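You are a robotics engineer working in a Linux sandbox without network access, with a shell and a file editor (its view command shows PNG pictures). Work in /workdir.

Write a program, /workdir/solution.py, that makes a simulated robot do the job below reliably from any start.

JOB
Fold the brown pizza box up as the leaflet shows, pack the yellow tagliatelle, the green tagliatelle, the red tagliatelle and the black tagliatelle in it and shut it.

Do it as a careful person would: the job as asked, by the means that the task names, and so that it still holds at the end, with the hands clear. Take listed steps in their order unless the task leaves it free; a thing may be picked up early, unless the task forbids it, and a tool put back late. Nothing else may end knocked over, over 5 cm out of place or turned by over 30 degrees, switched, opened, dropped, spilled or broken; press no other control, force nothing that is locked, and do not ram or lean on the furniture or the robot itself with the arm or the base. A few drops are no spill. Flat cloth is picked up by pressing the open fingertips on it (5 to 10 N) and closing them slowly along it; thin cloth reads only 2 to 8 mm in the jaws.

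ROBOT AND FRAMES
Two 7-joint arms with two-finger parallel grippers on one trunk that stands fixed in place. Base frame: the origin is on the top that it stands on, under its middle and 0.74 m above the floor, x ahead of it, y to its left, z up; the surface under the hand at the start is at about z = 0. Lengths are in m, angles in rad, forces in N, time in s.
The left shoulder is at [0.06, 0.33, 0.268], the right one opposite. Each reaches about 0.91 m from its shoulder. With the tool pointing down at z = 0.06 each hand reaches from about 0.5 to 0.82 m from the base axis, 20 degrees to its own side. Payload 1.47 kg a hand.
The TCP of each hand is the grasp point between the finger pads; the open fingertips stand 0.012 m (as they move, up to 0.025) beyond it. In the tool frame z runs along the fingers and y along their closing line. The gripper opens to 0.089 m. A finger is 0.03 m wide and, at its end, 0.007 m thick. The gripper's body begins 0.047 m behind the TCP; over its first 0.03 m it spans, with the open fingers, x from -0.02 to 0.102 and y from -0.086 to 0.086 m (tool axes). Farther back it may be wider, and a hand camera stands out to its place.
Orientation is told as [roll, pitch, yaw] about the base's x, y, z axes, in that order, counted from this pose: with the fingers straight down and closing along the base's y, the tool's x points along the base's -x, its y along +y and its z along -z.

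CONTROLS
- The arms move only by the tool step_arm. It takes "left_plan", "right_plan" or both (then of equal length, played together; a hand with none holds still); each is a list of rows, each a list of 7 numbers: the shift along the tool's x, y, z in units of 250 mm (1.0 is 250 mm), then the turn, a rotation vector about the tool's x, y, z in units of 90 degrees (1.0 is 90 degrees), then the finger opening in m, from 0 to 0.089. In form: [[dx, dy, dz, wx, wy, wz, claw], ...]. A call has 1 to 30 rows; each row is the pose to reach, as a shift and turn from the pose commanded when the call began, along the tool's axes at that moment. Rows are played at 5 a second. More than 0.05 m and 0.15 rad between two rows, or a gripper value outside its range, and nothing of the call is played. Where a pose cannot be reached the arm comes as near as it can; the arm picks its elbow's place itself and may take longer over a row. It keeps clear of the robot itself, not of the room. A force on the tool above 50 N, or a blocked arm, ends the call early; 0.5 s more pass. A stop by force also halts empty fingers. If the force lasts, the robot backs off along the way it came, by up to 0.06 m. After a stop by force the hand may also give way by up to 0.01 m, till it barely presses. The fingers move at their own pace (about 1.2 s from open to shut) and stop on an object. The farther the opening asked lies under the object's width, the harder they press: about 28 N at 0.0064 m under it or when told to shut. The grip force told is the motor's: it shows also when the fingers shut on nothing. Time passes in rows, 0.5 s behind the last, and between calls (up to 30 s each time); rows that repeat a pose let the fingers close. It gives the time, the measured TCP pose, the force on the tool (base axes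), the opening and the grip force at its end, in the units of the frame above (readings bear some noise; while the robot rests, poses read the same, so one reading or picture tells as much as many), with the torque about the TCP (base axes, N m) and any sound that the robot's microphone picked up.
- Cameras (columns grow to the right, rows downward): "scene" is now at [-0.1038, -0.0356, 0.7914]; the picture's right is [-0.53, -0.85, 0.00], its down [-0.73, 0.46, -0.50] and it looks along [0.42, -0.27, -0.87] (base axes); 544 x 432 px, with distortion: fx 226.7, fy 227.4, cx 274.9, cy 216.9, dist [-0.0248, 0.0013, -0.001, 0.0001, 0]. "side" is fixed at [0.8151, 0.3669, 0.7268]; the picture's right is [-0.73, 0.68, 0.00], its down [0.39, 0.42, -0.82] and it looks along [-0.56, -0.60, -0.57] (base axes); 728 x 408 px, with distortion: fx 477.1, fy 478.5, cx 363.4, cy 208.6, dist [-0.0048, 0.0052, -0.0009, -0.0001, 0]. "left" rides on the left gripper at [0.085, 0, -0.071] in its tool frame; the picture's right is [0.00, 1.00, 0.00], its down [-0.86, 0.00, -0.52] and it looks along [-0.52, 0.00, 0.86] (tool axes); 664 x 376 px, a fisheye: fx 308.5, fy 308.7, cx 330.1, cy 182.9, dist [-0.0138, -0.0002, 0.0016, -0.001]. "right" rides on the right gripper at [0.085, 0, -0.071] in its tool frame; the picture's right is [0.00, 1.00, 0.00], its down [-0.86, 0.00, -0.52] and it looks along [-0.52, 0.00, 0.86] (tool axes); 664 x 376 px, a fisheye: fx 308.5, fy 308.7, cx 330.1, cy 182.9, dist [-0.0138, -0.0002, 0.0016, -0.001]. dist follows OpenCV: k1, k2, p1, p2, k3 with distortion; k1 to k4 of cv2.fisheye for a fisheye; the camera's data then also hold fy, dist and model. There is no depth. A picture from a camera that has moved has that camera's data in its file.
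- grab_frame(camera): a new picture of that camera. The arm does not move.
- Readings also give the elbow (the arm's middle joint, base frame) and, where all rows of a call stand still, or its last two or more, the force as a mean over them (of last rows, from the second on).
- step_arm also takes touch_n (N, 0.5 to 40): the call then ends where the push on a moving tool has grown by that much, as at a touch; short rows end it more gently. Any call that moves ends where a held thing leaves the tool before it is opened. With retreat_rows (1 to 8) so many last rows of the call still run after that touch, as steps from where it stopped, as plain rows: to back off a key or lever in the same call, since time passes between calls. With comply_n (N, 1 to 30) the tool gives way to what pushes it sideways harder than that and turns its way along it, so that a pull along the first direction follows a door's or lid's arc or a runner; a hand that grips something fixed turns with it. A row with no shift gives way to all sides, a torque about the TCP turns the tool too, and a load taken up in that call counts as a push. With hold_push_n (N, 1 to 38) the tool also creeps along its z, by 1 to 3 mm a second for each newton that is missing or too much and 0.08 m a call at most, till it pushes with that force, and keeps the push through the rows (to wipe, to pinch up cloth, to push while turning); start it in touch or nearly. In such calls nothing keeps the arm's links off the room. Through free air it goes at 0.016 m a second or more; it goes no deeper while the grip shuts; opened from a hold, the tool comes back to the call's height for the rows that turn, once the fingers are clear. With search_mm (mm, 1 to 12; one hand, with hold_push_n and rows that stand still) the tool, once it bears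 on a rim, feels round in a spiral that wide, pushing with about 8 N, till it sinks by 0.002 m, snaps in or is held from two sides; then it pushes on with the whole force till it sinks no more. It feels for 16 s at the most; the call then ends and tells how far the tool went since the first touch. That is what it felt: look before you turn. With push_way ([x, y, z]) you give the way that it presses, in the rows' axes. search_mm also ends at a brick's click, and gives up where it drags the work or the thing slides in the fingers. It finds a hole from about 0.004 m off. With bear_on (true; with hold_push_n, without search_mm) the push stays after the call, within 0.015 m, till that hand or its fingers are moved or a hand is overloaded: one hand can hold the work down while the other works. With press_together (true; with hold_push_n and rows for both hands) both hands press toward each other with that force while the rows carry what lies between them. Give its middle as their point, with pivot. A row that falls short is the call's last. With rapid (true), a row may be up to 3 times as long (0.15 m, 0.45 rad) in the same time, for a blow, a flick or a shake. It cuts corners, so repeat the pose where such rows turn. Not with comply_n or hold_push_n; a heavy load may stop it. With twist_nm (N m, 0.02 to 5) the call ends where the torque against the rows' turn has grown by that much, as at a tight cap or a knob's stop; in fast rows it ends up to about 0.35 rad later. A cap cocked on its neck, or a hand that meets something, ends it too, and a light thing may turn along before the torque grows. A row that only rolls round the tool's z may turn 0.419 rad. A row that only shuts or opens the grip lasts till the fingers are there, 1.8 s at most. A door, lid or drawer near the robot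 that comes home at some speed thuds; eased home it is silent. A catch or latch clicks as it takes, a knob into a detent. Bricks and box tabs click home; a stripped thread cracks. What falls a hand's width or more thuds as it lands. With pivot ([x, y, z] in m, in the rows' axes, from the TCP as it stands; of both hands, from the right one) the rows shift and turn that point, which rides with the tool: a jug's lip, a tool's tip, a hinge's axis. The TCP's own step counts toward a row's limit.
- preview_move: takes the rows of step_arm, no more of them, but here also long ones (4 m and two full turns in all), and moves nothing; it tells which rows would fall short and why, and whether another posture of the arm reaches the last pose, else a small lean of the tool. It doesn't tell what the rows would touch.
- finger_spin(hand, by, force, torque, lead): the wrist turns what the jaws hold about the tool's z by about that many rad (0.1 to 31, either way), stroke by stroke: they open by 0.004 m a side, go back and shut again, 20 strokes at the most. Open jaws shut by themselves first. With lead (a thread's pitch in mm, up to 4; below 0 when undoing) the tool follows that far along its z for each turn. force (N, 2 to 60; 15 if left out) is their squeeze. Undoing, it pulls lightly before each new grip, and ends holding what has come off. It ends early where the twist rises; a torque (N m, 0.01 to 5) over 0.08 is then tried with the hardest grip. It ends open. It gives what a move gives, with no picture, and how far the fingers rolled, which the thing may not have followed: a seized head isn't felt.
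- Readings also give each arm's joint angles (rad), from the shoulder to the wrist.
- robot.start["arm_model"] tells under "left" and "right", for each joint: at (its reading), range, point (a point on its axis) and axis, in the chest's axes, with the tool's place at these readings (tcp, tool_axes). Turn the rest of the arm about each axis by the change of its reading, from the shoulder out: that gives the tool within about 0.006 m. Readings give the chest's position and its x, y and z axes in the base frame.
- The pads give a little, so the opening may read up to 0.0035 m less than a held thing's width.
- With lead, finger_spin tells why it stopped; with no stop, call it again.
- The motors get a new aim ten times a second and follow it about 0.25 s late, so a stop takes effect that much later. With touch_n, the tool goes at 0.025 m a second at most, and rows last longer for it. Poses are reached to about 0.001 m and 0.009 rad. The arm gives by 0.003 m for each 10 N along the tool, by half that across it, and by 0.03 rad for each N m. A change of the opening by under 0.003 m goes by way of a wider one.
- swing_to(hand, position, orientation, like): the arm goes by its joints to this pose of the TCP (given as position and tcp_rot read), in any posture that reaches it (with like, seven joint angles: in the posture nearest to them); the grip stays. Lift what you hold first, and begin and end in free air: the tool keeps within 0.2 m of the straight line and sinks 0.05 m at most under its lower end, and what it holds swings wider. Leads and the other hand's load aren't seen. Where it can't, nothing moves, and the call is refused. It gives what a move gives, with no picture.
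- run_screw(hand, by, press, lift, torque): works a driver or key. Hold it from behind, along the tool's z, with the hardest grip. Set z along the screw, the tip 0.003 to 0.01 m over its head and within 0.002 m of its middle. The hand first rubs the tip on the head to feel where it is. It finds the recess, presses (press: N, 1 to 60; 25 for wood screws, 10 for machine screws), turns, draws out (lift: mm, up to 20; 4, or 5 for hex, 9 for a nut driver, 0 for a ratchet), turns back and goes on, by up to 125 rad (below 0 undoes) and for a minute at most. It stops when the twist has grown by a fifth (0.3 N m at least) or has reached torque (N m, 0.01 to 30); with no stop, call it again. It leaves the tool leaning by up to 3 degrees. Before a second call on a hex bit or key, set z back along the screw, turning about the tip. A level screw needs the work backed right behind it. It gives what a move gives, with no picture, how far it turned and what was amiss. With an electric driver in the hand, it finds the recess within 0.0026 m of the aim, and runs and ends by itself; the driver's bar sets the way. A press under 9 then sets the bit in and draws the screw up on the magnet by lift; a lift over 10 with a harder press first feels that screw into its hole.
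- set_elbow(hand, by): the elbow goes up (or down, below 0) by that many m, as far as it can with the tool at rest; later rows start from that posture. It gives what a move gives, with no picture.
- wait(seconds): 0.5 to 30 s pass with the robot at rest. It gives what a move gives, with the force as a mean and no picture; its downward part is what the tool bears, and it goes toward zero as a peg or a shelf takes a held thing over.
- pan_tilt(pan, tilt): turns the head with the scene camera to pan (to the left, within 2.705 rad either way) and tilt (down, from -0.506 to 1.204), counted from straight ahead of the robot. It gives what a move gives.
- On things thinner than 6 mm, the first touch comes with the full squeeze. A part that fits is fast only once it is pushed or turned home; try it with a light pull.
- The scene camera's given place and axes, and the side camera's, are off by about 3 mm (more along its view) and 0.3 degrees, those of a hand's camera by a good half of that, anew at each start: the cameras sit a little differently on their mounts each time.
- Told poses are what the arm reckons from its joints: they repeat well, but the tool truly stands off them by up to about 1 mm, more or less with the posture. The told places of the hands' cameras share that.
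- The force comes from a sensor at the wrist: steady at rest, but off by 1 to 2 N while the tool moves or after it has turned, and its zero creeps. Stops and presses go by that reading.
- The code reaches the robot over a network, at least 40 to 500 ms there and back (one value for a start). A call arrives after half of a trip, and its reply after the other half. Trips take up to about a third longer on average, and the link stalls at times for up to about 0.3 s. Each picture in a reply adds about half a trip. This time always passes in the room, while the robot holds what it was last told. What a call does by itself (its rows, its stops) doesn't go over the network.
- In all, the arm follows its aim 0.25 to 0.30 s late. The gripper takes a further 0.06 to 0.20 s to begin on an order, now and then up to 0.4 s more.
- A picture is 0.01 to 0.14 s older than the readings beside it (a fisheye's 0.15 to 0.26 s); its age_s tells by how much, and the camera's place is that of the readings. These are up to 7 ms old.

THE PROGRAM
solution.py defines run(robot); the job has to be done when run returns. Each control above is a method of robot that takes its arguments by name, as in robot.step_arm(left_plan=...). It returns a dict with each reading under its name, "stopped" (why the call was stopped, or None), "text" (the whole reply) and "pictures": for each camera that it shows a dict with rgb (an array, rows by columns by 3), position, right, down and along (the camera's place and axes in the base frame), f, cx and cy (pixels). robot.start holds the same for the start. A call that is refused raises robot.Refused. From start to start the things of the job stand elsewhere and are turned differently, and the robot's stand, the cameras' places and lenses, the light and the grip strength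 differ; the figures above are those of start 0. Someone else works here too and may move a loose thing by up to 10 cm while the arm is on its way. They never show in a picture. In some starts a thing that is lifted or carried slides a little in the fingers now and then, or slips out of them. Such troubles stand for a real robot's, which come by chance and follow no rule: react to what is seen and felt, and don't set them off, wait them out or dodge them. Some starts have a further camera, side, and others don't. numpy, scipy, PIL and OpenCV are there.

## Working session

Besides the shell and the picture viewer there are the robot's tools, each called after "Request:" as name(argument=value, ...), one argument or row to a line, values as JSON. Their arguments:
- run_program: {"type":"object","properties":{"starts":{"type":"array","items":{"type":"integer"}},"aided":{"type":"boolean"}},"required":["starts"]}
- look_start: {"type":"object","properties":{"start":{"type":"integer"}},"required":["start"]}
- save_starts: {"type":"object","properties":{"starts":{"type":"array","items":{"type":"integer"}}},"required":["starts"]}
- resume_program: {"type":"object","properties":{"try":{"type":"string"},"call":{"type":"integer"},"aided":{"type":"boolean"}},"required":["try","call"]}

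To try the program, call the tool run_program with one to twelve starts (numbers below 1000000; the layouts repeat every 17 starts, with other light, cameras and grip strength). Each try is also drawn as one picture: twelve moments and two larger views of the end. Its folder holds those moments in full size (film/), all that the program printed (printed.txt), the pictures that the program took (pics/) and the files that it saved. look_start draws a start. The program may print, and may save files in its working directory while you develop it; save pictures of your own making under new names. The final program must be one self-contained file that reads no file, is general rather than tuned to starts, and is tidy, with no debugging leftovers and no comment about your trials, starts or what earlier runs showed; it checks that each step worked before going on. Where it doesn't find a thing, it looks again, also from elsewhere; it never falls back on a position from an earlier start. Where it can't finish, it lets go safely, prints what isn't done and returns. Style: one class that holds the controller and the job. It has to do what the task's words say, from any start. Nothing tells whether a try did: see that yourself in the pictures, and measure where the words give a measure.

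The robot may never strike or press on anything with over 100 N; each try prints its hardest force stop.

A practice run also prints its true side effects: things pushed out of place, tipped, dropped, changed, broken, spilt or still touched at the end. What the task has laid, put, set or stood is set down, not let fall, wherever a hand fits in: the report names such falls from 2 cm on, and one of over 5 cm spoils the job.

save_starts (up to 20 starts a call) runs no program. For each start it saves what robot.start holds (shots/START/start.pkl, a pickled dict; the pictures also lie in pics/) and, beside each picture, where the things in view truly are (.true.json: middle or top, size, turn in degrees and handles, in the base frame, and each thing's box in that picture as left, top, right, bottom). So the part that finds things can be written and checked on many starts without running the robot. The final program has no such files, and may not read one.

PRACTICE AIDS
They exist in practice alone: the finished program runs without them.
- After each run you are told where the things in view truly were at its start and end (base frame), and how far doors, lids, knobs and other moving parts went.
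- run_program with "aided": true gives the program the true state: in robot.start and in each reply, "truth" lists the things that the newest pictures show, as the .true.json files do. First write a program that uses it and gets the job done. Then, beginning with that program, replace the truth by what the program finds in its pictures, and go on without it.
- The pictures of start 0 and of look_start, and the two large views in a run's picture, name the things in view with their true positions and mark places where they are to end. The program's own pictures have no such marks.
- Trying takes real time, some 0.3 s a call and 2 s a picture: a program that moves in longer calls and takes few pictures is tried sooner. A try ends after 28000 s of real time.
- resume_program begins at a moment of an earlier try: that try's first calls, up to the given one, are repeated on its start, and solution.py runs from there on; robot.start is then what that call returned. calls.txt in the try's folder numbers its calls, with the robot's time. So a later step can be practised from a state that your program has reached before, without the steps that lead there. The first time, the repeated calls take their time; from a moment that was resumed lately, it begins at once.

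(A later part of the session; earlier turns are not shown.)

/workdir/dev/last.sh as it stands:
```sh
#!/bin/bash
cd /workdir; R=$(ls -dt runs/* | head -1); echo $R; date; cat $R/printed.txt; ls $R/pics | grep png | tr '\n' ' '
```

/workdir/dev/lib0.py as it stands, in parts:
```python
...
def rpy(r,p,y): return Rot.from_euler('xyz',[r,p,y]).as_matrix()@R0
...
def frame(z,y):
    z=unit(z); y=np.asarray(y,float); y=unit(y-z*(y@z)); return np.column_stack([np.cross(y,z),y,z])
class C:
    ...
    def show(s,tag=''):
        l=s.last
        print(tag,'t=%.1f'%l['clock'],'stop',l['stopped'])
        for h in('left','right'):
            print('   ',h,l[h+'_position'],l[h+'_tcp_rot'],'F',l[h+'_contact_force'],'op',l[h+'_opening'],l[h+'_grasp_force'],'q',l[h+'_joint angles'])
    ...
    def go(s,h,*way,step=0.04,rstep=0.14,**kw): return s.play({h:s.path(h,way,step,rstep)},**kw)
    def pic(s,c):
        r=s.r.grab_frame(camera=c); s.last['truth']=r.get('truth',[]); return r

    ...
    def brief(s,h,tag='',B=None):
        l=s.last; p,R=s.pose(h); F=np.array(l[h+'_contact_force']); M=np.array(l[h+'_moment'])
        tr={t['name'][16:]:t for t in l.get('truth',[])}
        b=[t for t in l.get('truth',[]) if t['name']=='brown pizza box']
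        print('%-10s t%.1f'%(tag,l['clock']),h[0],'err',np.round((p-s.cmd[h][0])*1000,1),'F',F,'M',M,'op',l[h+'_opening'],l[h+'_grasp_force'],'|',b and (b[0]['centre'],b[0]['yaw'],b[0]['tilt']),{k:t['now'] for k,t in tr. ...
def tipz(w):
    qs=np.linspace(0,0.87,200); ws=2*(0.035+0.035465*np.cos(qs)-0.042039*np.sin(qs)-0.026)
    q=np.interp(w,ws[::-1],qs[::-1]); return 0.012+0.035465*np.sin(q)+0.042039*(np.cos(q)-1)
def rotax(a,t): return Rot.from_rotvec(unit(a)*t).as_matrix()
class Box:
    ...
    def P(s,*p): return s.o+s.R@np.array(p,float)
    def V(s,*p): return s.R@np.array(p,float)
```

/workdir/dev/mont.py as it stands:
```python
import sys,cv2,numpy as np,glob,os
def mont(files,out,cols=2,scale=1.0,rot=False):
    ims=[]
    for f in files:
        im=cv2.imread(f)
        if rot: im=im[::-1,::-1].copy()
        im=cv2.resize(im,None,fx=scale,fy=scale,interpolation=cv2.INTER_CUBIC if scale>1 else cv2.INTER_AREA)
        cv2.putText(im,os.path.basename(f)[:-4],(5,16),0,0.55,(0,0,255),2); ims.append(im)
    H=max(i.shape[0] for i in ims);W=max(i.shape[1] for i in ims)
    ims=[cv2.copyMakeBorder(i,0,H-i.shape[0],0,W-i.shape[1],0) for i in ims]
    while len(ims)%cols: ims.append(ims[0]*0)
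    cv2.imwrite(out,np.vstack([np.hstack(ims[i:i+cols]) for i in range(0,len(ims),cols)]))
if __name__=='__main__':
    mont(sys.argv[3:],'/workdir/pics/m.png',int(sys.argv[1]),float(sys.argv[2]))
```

Request:
run_program(
  starts=[2],
  aided=true,
)

```text
start 2: the program ran to its end; ended at 68 s after 42 calls; force stops 0; side effects: tasting box is still touched; picture: runs/008_start2/film.png
truly, at the start (base frame, m): brown pizza box middle [0.11, -0.165, 0.002], turned 2.0 degrees; yellow tagliatelle middle [0.391, -0.491, 0.014], turned 91.0 degrees; brown pizza box inside top [0.11, -0.163, 0.003], turned 2.0 degrees; green tagliatelle middle [0.557, -0.528, 0.014], turned 1.0 degrees; red tagliatelle middle [0.14, -0.466, 0.026], turned 175.0 degrees; black tagliatelle middle [0.147, -0.554, 0.026], turned -145.0 degrees; leaflet middle [0.51, -0.165, 0.133], turned -94.0 degrees; brown pizza box right back ear middle [0.224, -0.038, 0.002], turned to 0.0 degrees (shut 90.0, open 0.0); brown pizza box right side middle [0.228, -0.161, 0.002], turned to 0.0 degrees (shut 90.0, open 0.0); pasta board middle [0.093, -0.514, 0.006], turned -85.0 degrees; brown pizza box right lid wing middle [0.21, 0.083, 0.002], turned to 0.0 degrees (shut 90.0, open 0.0); brown pizza box right front ear middle [0.232, -0.283, 0.002], turned to -0.0 degrees (shut 90.0, open 0.0); brown pizza box back wall middle [0.106, -0.041, 0.002], turned to -0.0 degrees (shut 90.0, open 0.0); crumb tray middle [0.37, -0.62, 0.01], turned -3.0 degrees; brown pizza box lid middle [0.102, 0.077, 0.002], turned to 0.0 degrees (shut 90.0, open 0.0)
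truly, at the end (base frame, m): brown pizza box middle [0.108, -0.169, 0.002], turned 1.0 degrees; yellow tagliatelle middle [0.391, -0.491, 0.014], turned 91.0 degrees; brown pizza box inside top [0.108, -0.167, 0.003], turned 1.0 degrees; green tagliatelle middle [0.557, -0.528, 0.014], turned 1.0 degrees; red tagliatelle middle [0.14, -0.466, 0.026], turned 175.0 degrees; black tagliatelle middle [0.147, -0.554, 0.026], turned -145.0 degrees; brown pizza box right side middle [0.226, -0.166, 0.002], turned to 0.0 degrees (shut 90.0, open 0.0); brown pizza box back wall middle [0.105, -0.045, 0.002], turned to 0.1 degrees (shut 90.0, open 0.0); brown pizza box right front ear middle [0.229, -0.288, 0.002], turned to -0.0 degrees (shut 90.0, open 0.0); brown pizza box left back ear middle [-0.013, -0.049, 0.002], turned to 0.1 degrees (shut 90.0, open 0.0); brown pizza box left side middle [-0.01, -0.171, 0.002], turned to 0.1 degrees (shut 90.0, open 0.0); brown pizza box front wall middle [0.111, -0.292, 0.002], turned to -0.0 degrees (shut 90.0, open 0.0); brown pizza box right back ear middle [0.223, -0.043, 0.002], turned to 0.1 degrees (shut 90.0, open 0.0); brown pizza box wall top middle [0.112, -0.322, 0.002], turned to -0.0 degrees (shut 90.0, open 0.0); brown pizza box lid middle [0.102, 0.073, 0.002], turned to -0.1 degrees (shut 90.0, open 0.0); brown pizza box inner wall middle [0.113, -0.351, 0.002], turned to -0.0 degrees (shut 90.0, open 0.0)
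truly, parts that move: brown pizza box right back ear turns from 90 (shut) to 0 (open) degrees: 0 at the start, 0 to 0.1 on the way, 0.1 at the end; brown pizza box right side turns from 90 (shut) to 0 (open) degrees: 0 at the start, 0 to 0.9 on the way, 0 at the end; brown pizza box right lid wing turns from 90 (shut) to 0 (open) degrees: 0 at the start, 0 to 0 on the way, 0 at the end; brown pizza box right front ear turns from 90 (shut) to 0 (open) degrees: -0 at the start, -0 to -0 on the way, -0 at the end; brown pizza box back wall turns from 90 (shut) to 0 (open) degrees: -0 at the start, -0 to 0.1 on the way, 0.1 at the end; brown pizza box lid turns from 90 (shut) to 0 (open) degrees: 0 at the start, -0.1 to 0 on the way, -0.1 at the end; brown pizza box left back ear turns from 90 (shut) to 0 (open) degrees: 0 at the start, 0 to 0.1 on the way, 0.1 at the end; brown pizza box left side turns from 90 (shut) to 0 (open) degrees: 0 at the start, 0 to 0.1 on the way, 0.1 at the end
hold       t5.1 l err [ 0.2 -1.8  9. ] F [-0.1  9.  23.1] M [ 0.08 -0.01  0.01] op 0.0 17.0 | ([0.11, -0.166, 0.002], 2.0, 0) {}
 t=11.8 stop None
    left [0.0883, -0.1023, 0.0264] [-0.255, -0.003, 0.002] F [0.0, 7.4, 21.6] op 0.0 17.0 q [1.063, 0.229, 0.358, 2.583, -0.426, 0.099, -1.319]
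    right [0.2182, -0.1916, 0.0277] [0.126, 0.002, 1.602] F [0.2, -0.6, 0.2] op 0.0888 0.0 q [0.185, -0.398, 0.635, 3.044, 0.579, 0.602, 1.799]
down       t14.4 r err [-0.1  0.2  0.3] F [ 1.1 -0.4  1.4] M [ 0.01 -0.05  0.  ] op 0.0888 0.0 | ([0.11, -0.167, 0.002], 2.0, 0) {}
push       t17.5 r err [ 1.  -0.3  1. ] F [ 6.4 -2.5  0.5] M [-0.02 -0.1  -0.09] op 0.0888 0.0 | ([0.109, -0.167, 0.002], 2.0, 0) {}
15         t20.7 r err [-0.5 -0.2 -0.1] F [ 0.4 -0.6  0.3] M [ 0.    0.03 -0.01] op 0.0888 0.1 | ([0.108, -0.168, 0.002], 1.0, 0) {}
30         t23.7 r err [-0.5  0.2 -0.5] F [ 0.1 -0.4  0.2] M [-0.04 -0.03  0.  ] op 0.0888 0.0 | ([0.108, -0.168, 0.002], 1.0, 0) {}
45         t26.5 r err [-1.  -0.2 -0.3] F [ 0.3 -0.3  0.2] M [-0.05 -0.01 -0.01] op 0.0888 0.1 | ([0.108, -0.168, 0.002], 1.0, 0) {}
60         t29.4 r err [-0.9 -0.4 -0.6] F [ 0.4 -0.5  0.1] M [-0.01  0.01  0.  ] op 0.0888 0.1 | ([0.108, -0.168, 0.002], 1.0, 0) {}
release    t32.3 r err [-0.6 -0.4 -0.5] F [ 0.3 -0.4  0.3] M [-0.02 -0.02  0.  ] op 0.0888 0.0 | ([0.108, -0.168, 0.002], 1.0, 0) {}
90         t37.7 r err [-0.7 -0.   0.3] F [ 0.2 -0.4  0.3] M [-0.02 -0.02 -0.01] op 0.0888 0.1 | ([0.108, -0.168, 0.002], 1.0, 0) {}
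release    t41.2 r err [-0.4 -0.4  0. ] F [ 0.3 -0.2  0.3] M [-0.05  0.    0.  ] op 0.0888 0.0 | ([0.108, -0.168, 0.002], 1.0, 0) {}
   NOTE ['right hand out of reach, approached as far as the arm can: row 16 (row 16: joint 4, 7 at its end (1 is at the shoulder); short by 0.004 m and 0.0 rad)']
   SHORT right [0.0083 0.0001 0.002 ]
120        t46.6 r err [ 0.2 -0.1  0. ] F [ 0.4 -0.7  0.4] M [ 0.02  0.01 -0.01] op 0.0888 0.0 | ([0.108, -0.168, 0.002], 1.0, 0) {}
release    t50.2 r err [ 0.1  0.2 -0.2] F [ 0.2 -0.7  0.3] M [ 0.01 -0.02  0.  ] op 0.0888 0.0 | ([0.108, -0.168, 0.002], 1.0, 0) {}
wait       t67.4 r err [ 0.1  0.2 -0.2] F [ 0.1 -0.6  0.1] M [-0.02 -0.02  0.  ] op 0.0888 0.1 | ([0.108, -0.169, 0.002], 1.0, 0) {}
```

```bash
cd /workdir; dev/last.sh; R=$(ls -dt runs/* | head -1); python3 dev/mont.py 4 0.7 $(ls $R/pics/*.png | tail -n +5)
```

```text
runs/008_start2
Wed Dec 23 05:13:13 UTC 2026
hold       t5.1 l err [ 0.2 -1.8  9. ] F [-0.1  9.  23.1] M [ 0.08 -0.01  0.01] op 0.0 17.0 | ([0.11, -0.166, 0.002], 2.0, 0) {}
 t=11.8 stop None
    left [0.0883, -0.1023, 0.0264] [-0.255, -0.003, 0.002] F [0.0, 7.4, 21.6] op 0.0 17.0 q [1.063, 0.229, 0.358, 2.583, -0.426, 0.099, -1.319]
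    right [0.2182, -0.1916, 0.0277] [0.126, 0.002, 1.602] F [0.2, -0.6, 0.2] op 0.0888 0.0 q [0.185, -0.398, 0.635, 3.044, 0.579, 0.602, 1.799]
down       t14.4 r err [-0.1  0.2  0.3] F [ 1.1 -0.4  1.4] M [ 0.01 -0.05  0.  ] op 0.0888 0.0 | ([0.11, -0.167, 0.002], 2.0, 0) {}
push       t17.5 r err [ 1.  -0.3  1. ] F [ 6.4 -2.5  0.5] M [-0.02 -0.1  -0.09] op 0.0888 0.0 | ([0.109, -0.167, 0.002], 2.0, 0) {}
15         t20.7 r err [-0.5 -0.2 -0.1] F [ 0.4 -0.6  0.3] M [ 0.    0.03 -0.01] op 0.0888 0.1 | ([0.108, -0.168, 0.002], 1.0, 0) {}
30         t23.7 r err [-0.5  0.2 -0.5] F [ 0.1 -0.4  0.2] M [-0.04 -0.03  0.  ] op 0.0888 0.0 | ([0.108, -0.168, 0.002], 1.0, 0) {}
45         t26.5 r err [-1.  -0.2 -0.3] F [ 0.3 -0.3  0.2] M [-0.05 -0.01 -0.01] op 0.0888 0.1 | ([0.108, -0.168, 0.002], 1.0, 0) {}
60         t29.4 r err [-0.9 -0.4 -0.6] F [ 0.4 -0.5  0.1] M [-0.01  0.01  0.  ] op 0.0888 0.1 | ([0.108, -0.168, 0.002], 1.0, 0) {}
release    t32.3 r err [-0.6 -0.4 -0.5] F [ 0.3 -0.4  0.3] M [-0.02 -0.02  0.  ] op 0.0888 0.0 | ([0.108, -0.168, 0.002], 1.0, 0) {}
90         t37.7 r err [-0.7 -0.   0.3] F [ 0.2 -0.4  0.3] M [-0.02 -0.02 -0.01] op 0.0888 0.1 | ([0.108, -0.168, 0.002], 1.0, 0) {}
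release    t41.2 r err [-0.4 -0.4  0. ] F [ 0.3 -0.2  0.3] M [-0.05  0.    0.  ] op 0.0888 0.0 | ([0.108, -0.168, 0.002], 1.0, 0) {}
   NOTE ['right hand out of reach, approached as far as the arm can: row 16 (row 16: joint 4, 7 at its end (1 is at the shoulder); short by 0.004 m and 0.0 rad)']
   SHORT right [0.0083 0.0001 0.002 ]
120        t46.6 r err [ 0.2 -0.1  0. ] F [ 0.4 -0.7  0.4] M [ 0.02  0.01 -0.01] op 0.0888 0.0 | ([0.108, -0.168, 0.002], 1.0, 0) {}
release    t50.2 r err [ 0.1  0.2 -0.2] F [ 0.2 -0.7  0.3] M [ 0.01 -0.02  0.  ] op 0.0888 0.0 | ([0.108, -0.168, 0.002], 1.0, 0) {}
wait       t67.4 r err [ 0.1  0.2 -0.2] F [ 0.1 -0.6  0.1] M [-0.02 -0.02  0.  ] op 0.0888 0.1 | ([0.108, -0.169, 0.002], 1.0, 0) {}
000_left.png 000_right.png 000_scene.png 000_side.png 009_left.png 013_left.png 016_left.png 020_left.png 023_left.png 027_left.png 030_left.png 034_left.png 037_left.png 041_left.png 044_left.png 048_left.png 049_right.png 050_scene.png 
```

View /workdir/pics/m.png

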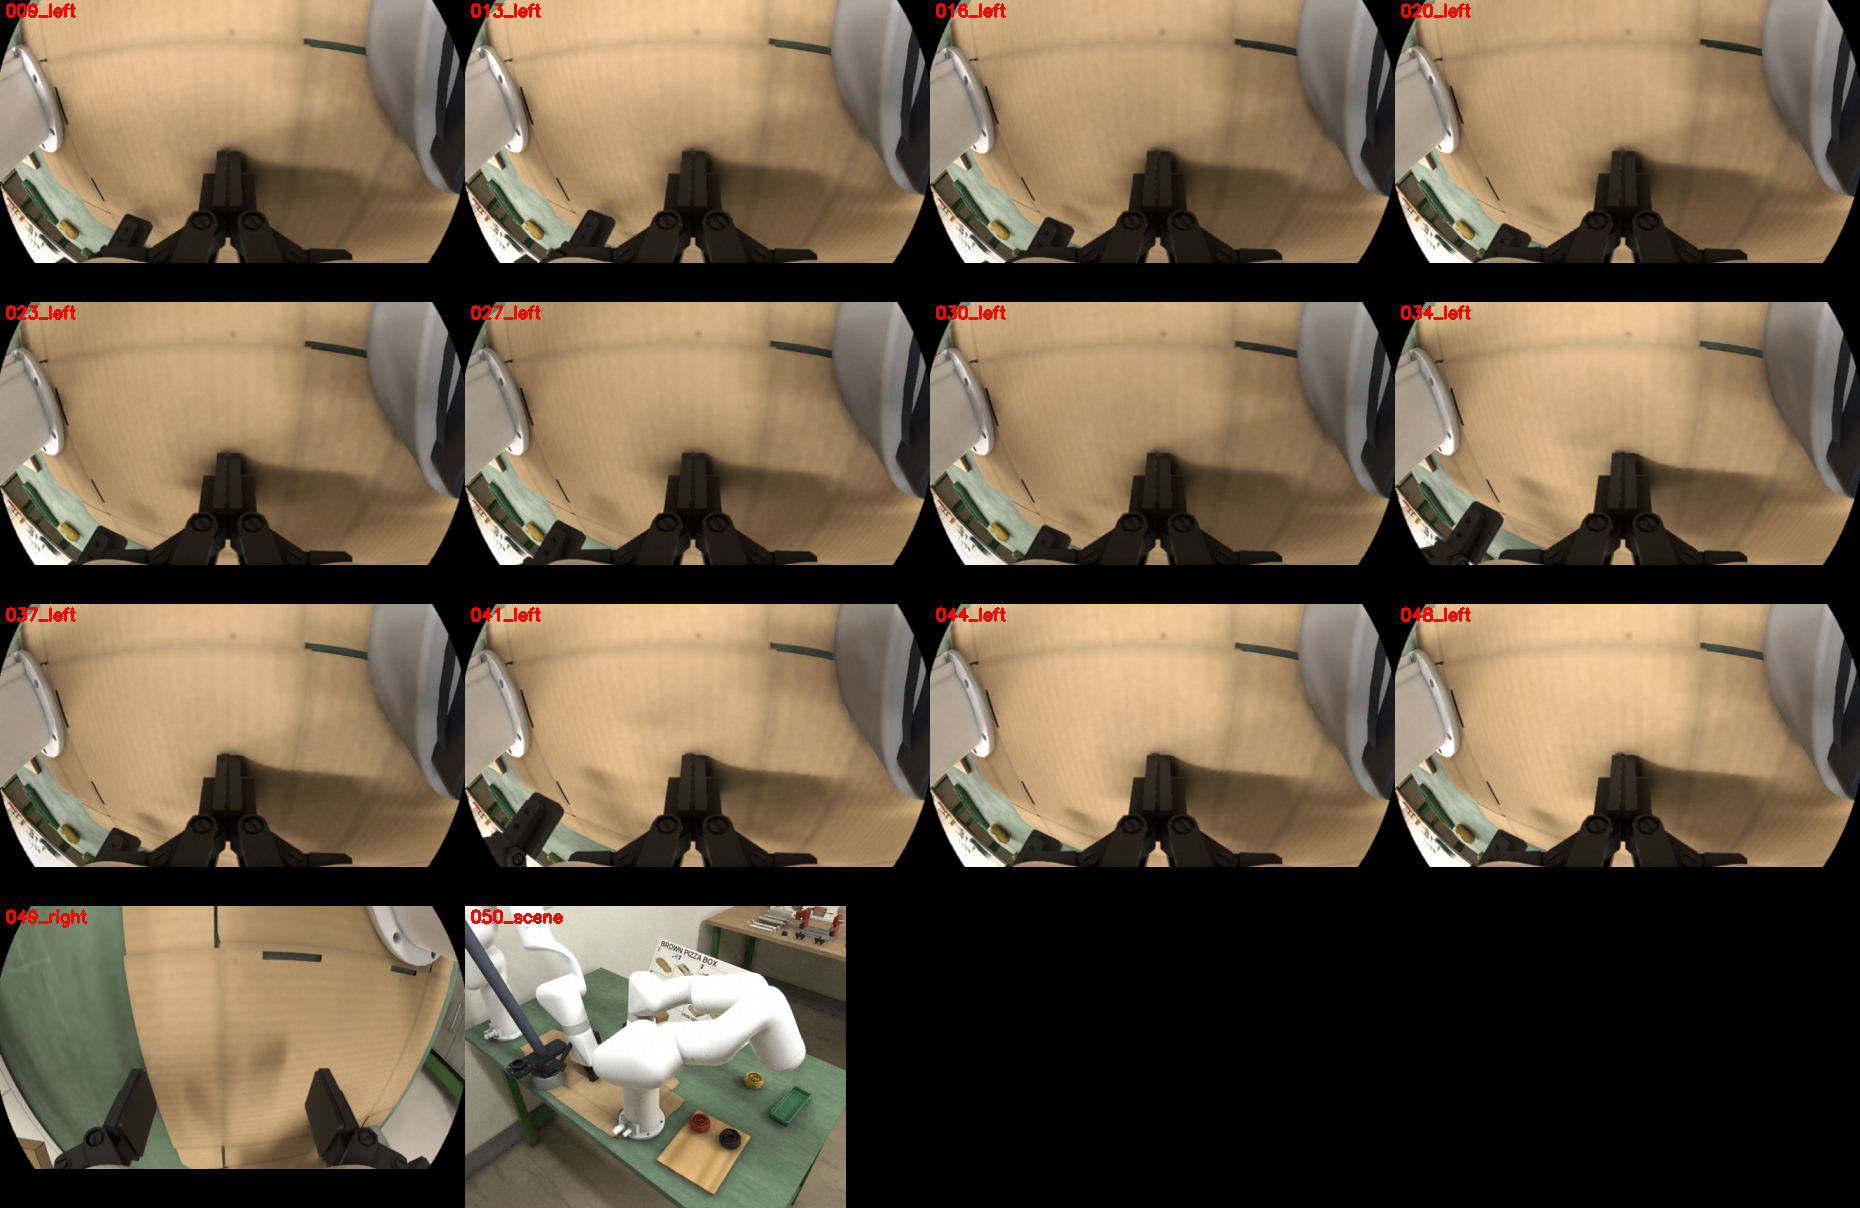

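```bash
cd /workdir; cat > dev/e4.py <<'EOF'
def run(robot):
    c=C(robot); B=Box(robot.start['truth']); h='right'
    RL=rotax([0,1,0],-0.15)@rotax([1,0,0],-0.2)@rpy(0,0,0)
    def tipL(z): return (B.P(-0.03,0.07,z)-RL@[0,0,0.0242],RL,0.0)
    c.go('left',([0.2,-0.08,0.23],rpy(0,0,0),0.0),tipL(0.06),tipL(0.01)); c.go('left',tipL(-0.006),step=0.004); c.brief('left','hold')
    out=B.V(1,0,0); ax=np.cross(out,[0,0,1.]); L=0.053; w=0.0888
    R=rotax(ax,-0.04)@frame([0,0,-1],-out)
    def pose(x,z,wc=w): return (B.P(0.0916+x,-0.01,z)-R@np.array([0,-w/2,tipz(w)]),R,wc)
    def obs(tag):
        c.pic('right'); c.brief(h,tag)
    c.go('right',([0.3,-0.6,0.3],rpy(0,0,0.8)),([0.27,-0.35,0.2],rpy(0,0,1.57)),pose(L+0.006,0.08),pose(L+0.006,0.01)); c.show()
    c.go(h,pose(L+0.006,-0.0005),step=0.004); obs('down')
    def arc(t,pre,low): t=np.radians(t); return pose((L-pre)*np.cos(t),(L-pre)*np.sin(t)-low)
    c.go(h,pose(L+0.001,-0.0005),pose(L-0.004,-0.0005),*[arc(t,0.004+t*0.0001,0.0005) for t in(3,7,12,17)]); obs('17')
    if abs([t for t in c.last['truth'] if t['name'].endswith('right side')][0]['now'])<8: return
    c.go(h,*[arc(t,0.005,0) for t in(25,30)]); obs('30')
    c.go(h,*[arc(t,0.005,0.003) for t in(35,40,45)]); obs('45')
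    c.go(h,*[arc(t,0.005,0.008) for t in(50,55,60)]); obs('60')
    c.go(h,pose(0.05,0.01),step=0.01); obs('release')
    c.go(h,pose(0.035,0.02),pose(0.002,0.035),step=0.005); obs('90')
    c.go(h,pose(0.05,0.01),step=0.01); obs('release')
    c.go(h,pose(0.035,0.02),pose(0.002,0.04),pose(-0.02,0.035),step=0.005); obs('120')
    c.go(h,pose(0.0,0.04),pose(0.04,0.02),step=0.01); obs('release')
    c.last=robot.wait(seconds=10); obs('wait')
    c.pic('left'); c.pic('scene')
EOF
cat dev/lib0.py dev/e4.py > solution.py
```

```text
(no output)
```

Request:
run_program(
  starts=[11],
  aided=true,
)

```text
start 11: the program ran to its end; ended at 43 s after 28 calls; force stops 0; side effects: tasting box is still touched; picture: runs/009_start11/film.png
truly, at the start (base frame, m): brown pizza box middle [0.186, -0.144, 0.002], turned -5.0 degrees; yellow tagliatelle middle [0.438, -0.37, 0.014], turned 73.0 degrees; brown pizza box inside top [0.187, -0.142, 0.003], turned -5.0 degrees; green tagliatelle middle [0.507, -0.524, 0.014], turned 41.0 degrees; red tagliatelle middle [0.183, -0.459, 0.026], turned -167.0 degrees; black tagliatelle middle [0.217, -0.54, 0.026], turned -127.0 degrees; leaflet middle [0.467, -0.085, 0.133], turned -88.0 degrees; brown pizza box right back ear middle [0.315, -0.032, 0.002], turned to 0.0 degrees (shut 90.0, open 0.0); brown pizza box right lid wing middle [0.316, 0.09, 0.002], turned to 0.0 degrees (shut 90.0, open 0.0); brown pizza box right side middle [0.304, -0.154, 0.002], turned to 0.0 degrees (shut 90.0, open 0.0); brown pizza box back wall middle [0.198, -0.021, 0.002], turned to -0.0 degrees (shut 90.0, open 0.0); brown pizza box lid middle [0.209, 0.097, 0.002], turned to 0.0 degrees (shut 90.0, open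 0.0); pasta board middle [0.154, -0.519, 0.006], turned -67.0 degrees; brown pizza box right front ear middle [0.293, -0.276, 0.002], turned to -0.0 degrees (shut 90.0, open 0.0); brown pizza box lid flap middle [0.219, 0.21, 0.002], turned to 0.0 degrees (shut 90.0, open 0.0)
truly, at the end (base frame, m): brown pizza box middle [0.185, -0.148, 0.001], turned -6.0 degrees; yellow tagliatelle middle [0.438, -0.37, 0.014], turned 73.0 degrees; brown pizza box inside top [0.185, -0.146, 0.003], turned -6.0 degrees; green tagliatelle middle [0.507, -0.524, 0.014], turned 41.0 degrees; red tagliatelle middle [0.183, -0.459, 0.026], turned -167.0 degrees; black tagliatelle middle [0.217, -0.54, 0.026], turned -127.0 degrees; brown pizza box right side middle [0.289, -0.159, 0.024], turned to 59.2 degrees (shut 90.0, open 0.0); brown pizza box back wall middle [0.197, -0.025, 0.002], turned to 0.4 degrees (shut 90.0, open 0.0); brown pizza box left back ear middle [0.08, -0.014, 0.002], turned to 0.5 degrees (shut 90.0, open 0.0); brown pizza box left side middle [0.067, -0.136, 0.002], turned to 0.2 degrees (shut 90.0, open 0.0); brown pizza box right front ear middle [0.277, -0.281, 0.024], turned to -0.0 degrees (shut 90.0, open 0.0); brown pizza box right back ear middle [0.302, -0.037, 0.024], turned to 0.1 degrees (shut 90.0, open 0.0); brown pizza box front wall middle [0.172, -0.271, 0.002], turned to -0.0 degrees (shut 90.0, open 0.0); brown pizza box lid middle [0.209, 0.092, 0.002], turned to -0.4 degrees (shut 90.0, open 0.0); brown pizza box wall top middle [0.169, -0.3, 0.002], turned to -0.0 degrees (shut 90.0, open 0.0); brown pizza box left lid wing middle [0.102, 0.107, 0.002], turned to 0.0 degrees (shut 90.0, open 0.0)
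truly, parts that move: brown pizza box right back ear turns from 90 (shut) to 0 (open) degrees: 0 at the start, 0 to 0.1 on the way, 0.1 at the end; brown pizza box right lid wing turns from 90 (shut) to 0 (open) degrees: 0 at the start, 0 to 0 on the way, -0 at the end; brown pizza box right side turns from 90 (shut) to 0 (open) degrees: 0 at the start, 0 to 118.3 on the way, 59.2 at the end; brown pizza box back wall turns from 90 (shut) to 0 (open) degrees: -0 at the start, -0 to 0.4 on the way, 0.4 at the end; brown pizza box lid turns from 90 (shut) to 0 (open) degrees: 0 at the start, -0.4 to 0 on the way, -0.4 at the end; brown pizza box right front ear turns from 90 (shut) to 0 (open) degrees: -0 at the start, -0 to -0 on the way, -0 at the end; brown pizza box lid flap turns from 90 (shut) to 0 (open) degrees: 0 at the start, 0 to 0 on the way, 0 at the end; brown pizza box left back ear turns from 90 (shut) to 0 (open) degrees: 0 at the start, 0 to 0.5 on the way, 0.5 at the end
hold       t4.8 l err [ 0.1 -0.7 11. ] F [-2.  13.  37.7] M [ 0.21  0.49 -0.14] op 0.0 22.3 | ([0.187, -0.145, 0.002], -5.0, 0) {}
 t=10.9 stop None
    left [0.1592, -0.0685, 0.0284] [-0.209, -0.145, -0.007] F [-1.2, 10.8, 35.2] op 0.0 22.5 q [0.759, 0.185, 0.473, 2.602, -0.852, 0.19, -1.124]
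    right [0.2911, -0.1643, 0.0234] [0.044, 0.002, 1.476] F [1.4, -0.6, 1.2] op 0.0889 0.0 q [-0.656, -0.412, 1.445, 2.819, 0.867, 0.592, 1.653]
down       t12.1 r err [ 0.2 -0.2  0.9] F [ 0.7 -1.2  3.2] M [ 0.09  0.11 -0.02] op 0.0889 0.0 | ([0.187, -0.146, 0.002], -5.0, 0) {}
17         t14.4 r err [ 4.4 -2.1  0.7] F [13.3 -5.8 -0.5] M [ 0.06  0.19 -0.13] op 0.0891 0.4 | ([0.186, -0.147, 0.002], -6.0, 0) {'right side': 15.4}
30         t15.6 r err [ 3.7 -2.   1. ] F [12.1 -5.8  1.2] M [-0.01  0.08 -0.17] op 0.0891 0.1 | ([0.185, -0.147, 0.002], -6.0, 0) {'right side': 27.9}
45         t16.9 r err [ 4.9 -1.7  2.5] F [13.6 -7.6  5.3] M [-0.06 -0.11 -0.2 ] op 0.0891 0.7 | ([0.185, -0.147, 0.001], -6.0, 0) {'right side': 39.7}
60         t18.3 r err [ 7.8 -1.7  5.8] F [ 17.2 -11.9  13.8] M [-0.1  -0.55 -0.25] op 0.0891 0.9 | ([0.185, -0.147, 0.001], -6.0, 0) {'right side': 50.3}
release    t19.8 r err [ 0.7 -1.2  0.4] F [ 4.1 -3.   3.4] M [ 0.1   0.06 -0.11] op 0.0889 0.4 | ([0.185, -0.147, 0.001], -6.0, 0) {'right side': 10.8}
90         t23.4 r err [ 8.4 -0.1 11.6] F [  9.9 -10.1  25.8] M [-0.11 -0.72 -0.17] op 0.09 2.5 | ([0.185, -0.147, 0.001], -6.0, 0) {'right side': 87.4}
release    t25.3 r err [-0.6  0.4  0.1] F [ 1.1 -0.6  1. ] M [0.07 0.14 0.  ] op 0.0889 0.0 | ([0.185, -0.147, 0.001], -6.0, 0) {'right side': 43.2}
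120        t29.9 r err [ 1.2 -0.2  0.1] F [ 6.4 -0.9  0.7] M [ 0.09  0.13 -0.02] op 0.0889 0.1 | ([0.185, -0.147, 0.002], -6.0, 0) {'right side': 118.3}
release    t32.2 r err [ 0.  -0.3 -0.1] F [ 1.4 -0.7  1.5] M [0.08 0.18 0.  ] op 0.0889 0.0 | ([0.185, -0.148, 0.001], -6.0, 0) {'right side': 59.2}
wait       t42.9 r err [-0.1 -0.3 -0. ] F [ 1.5 -0.5  1.5] M [ 0.05  0.2  -0.01] op 0.0889 0.1 | ([0.185, -0.148, 0.001], -6.0, 0) {'right side': 59.2}
```

```bash
cd /workdir; dev/last.sh; R=$(ls -dt runs/* | head -1); python3 dev/mont.py 4 0.6 $(ls $R/pics/*.png | tail -n +5)
```

```text
runs/009_start11
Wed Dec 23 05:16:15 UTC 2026
hold       t4.8 l err [ 0.1 -0.7 11. ] F [-2.  13.  37.7] M [ 0.21  0.49 -0.14] op 0.0 22.3 | ([0.187, -0.145, 0.002], -5.0, 0) {}
 t=10.9 stop None
    left [0.1592, -0.0685, 0.0284] [-0.209, -0.145, -0.007] F [-1.2, 10.8, 35.2] op 0.0 22.5 q [0.759, 0.185, 0.473, 2.602, -0.852, 0.19, -1.124]
    right [0.2911, -0.1643, 0.0234] [0.044, 0.002, 1.476] F [1.4, -0.6, 1.2] op 0.0889 0.0 q [-0.656, -0.412, 1.445, 2.819, 0.867, 0.592, 1.653]
down       t12.1 r err [ 0.2 -0.2  0.9] F [ 0.7 -1.2  3.2] M [ 0.09  0.11 -0.02] op 0.0889 0.0 | ([0.187, -0.146, 0.002], -5.0, 0) {}
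17         t14.4 r err [ 4.4 -2.1  0.7] F [13.3 -5.8 -0.5] M [ 0.06  0.19 -0.13] op 0.0891 0.4 | ([0.186, -0.147, 0.002], -6.0, 0) {'right side': 15.4}
30         t15.6 r err [ 3.7 -2.   1. ] F [12.1 -5.8  1.2] M [-0.01  0.08 -0.17] op 0.0891 0.1 | ([0.185, -0.147, 0.002], -6.0, 0) {'right side': 27.9}
45         t16.9 r err [ 4.9 -1.7  2.5] F [13.6 -7.6  5.3] M [-0.06 -0.11 -0.2 ] op 0.0891 0.7 | ([0.185, -0.147, 0.001], -6.0, 0) {'right side': 39.7}
60         t18.3 r err [ 7.8 -1.7  5.8] F [ 17.2 -11.9  13.8] M [-0.1  -0.55 -0.25] op 0.0891 0.9 | ([0.185, -0.147, 0.001], -6.0, 0) {'right side': 50.3}
release    t19.8 r err [ 0.7 -1.2  0.4] F [ 4.1 -3.   3.4] M [ 0.1   0.06 -0.11] op 0.0889 0.4 | ([0.185, -0.147, 0.001], -6.0, 0) {'right side': 10.8}
90         t23.4 r err [ 8.4 -0.1 11.6] F [  9.9 -10.1  25.8] M [-0.11 -0.72 -0.17] op 0.09 2.5 | ([0.185, -0.147, 0.001], -6.0, 0) {'right side': 87.4}
release    t25.3 r err [-0.6  0.4  0.1] F [ 1.1 -0.6  1. ] M [0.07 0.14 0.  ] op 0.0889 0.0 | ([0.185, -0.147, 0.001], -6.0, 0) {'right side': 43.2}
120        t29.9 r err [ 1.2 -0.2  0.1] F [ 6.4 -0.9  0.7] M [ 0.09  0.13 -0.02] op 0.0889 0.1 | ([0.185, -0.147, 0.002], -6.0, 0) {'right side': 118.3}
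release    t32.2 r err [ 0.  -0.3 -0.1] F [ 1.4 -0.7  1.5] M [0.08 0.18 0.  ] op 0.0889 0.0 | ([0.185, -0.148, 0.001], -6.0, 0) {'right side': 59.2}
wait       t42.9 r err [-0.1 -0.3 -0. ] F [ 1.5 -0.5  1.5] M [ 0.05  0.2  -0.01] op 0.0889 0.1 | ([0.185, -0.148, 0.001], -6.0, 0) {'right side': 59.2}
000_left.png 000_right.png 000_scene.png 000_side.png 007_right.png 009_right.png 012_right.png 014_right.png 016_right.png 018_right.png 021_right.png 023_right.png 026_right.png 028_right.png 031_right.png 032_left.png 033_scene.png 
```

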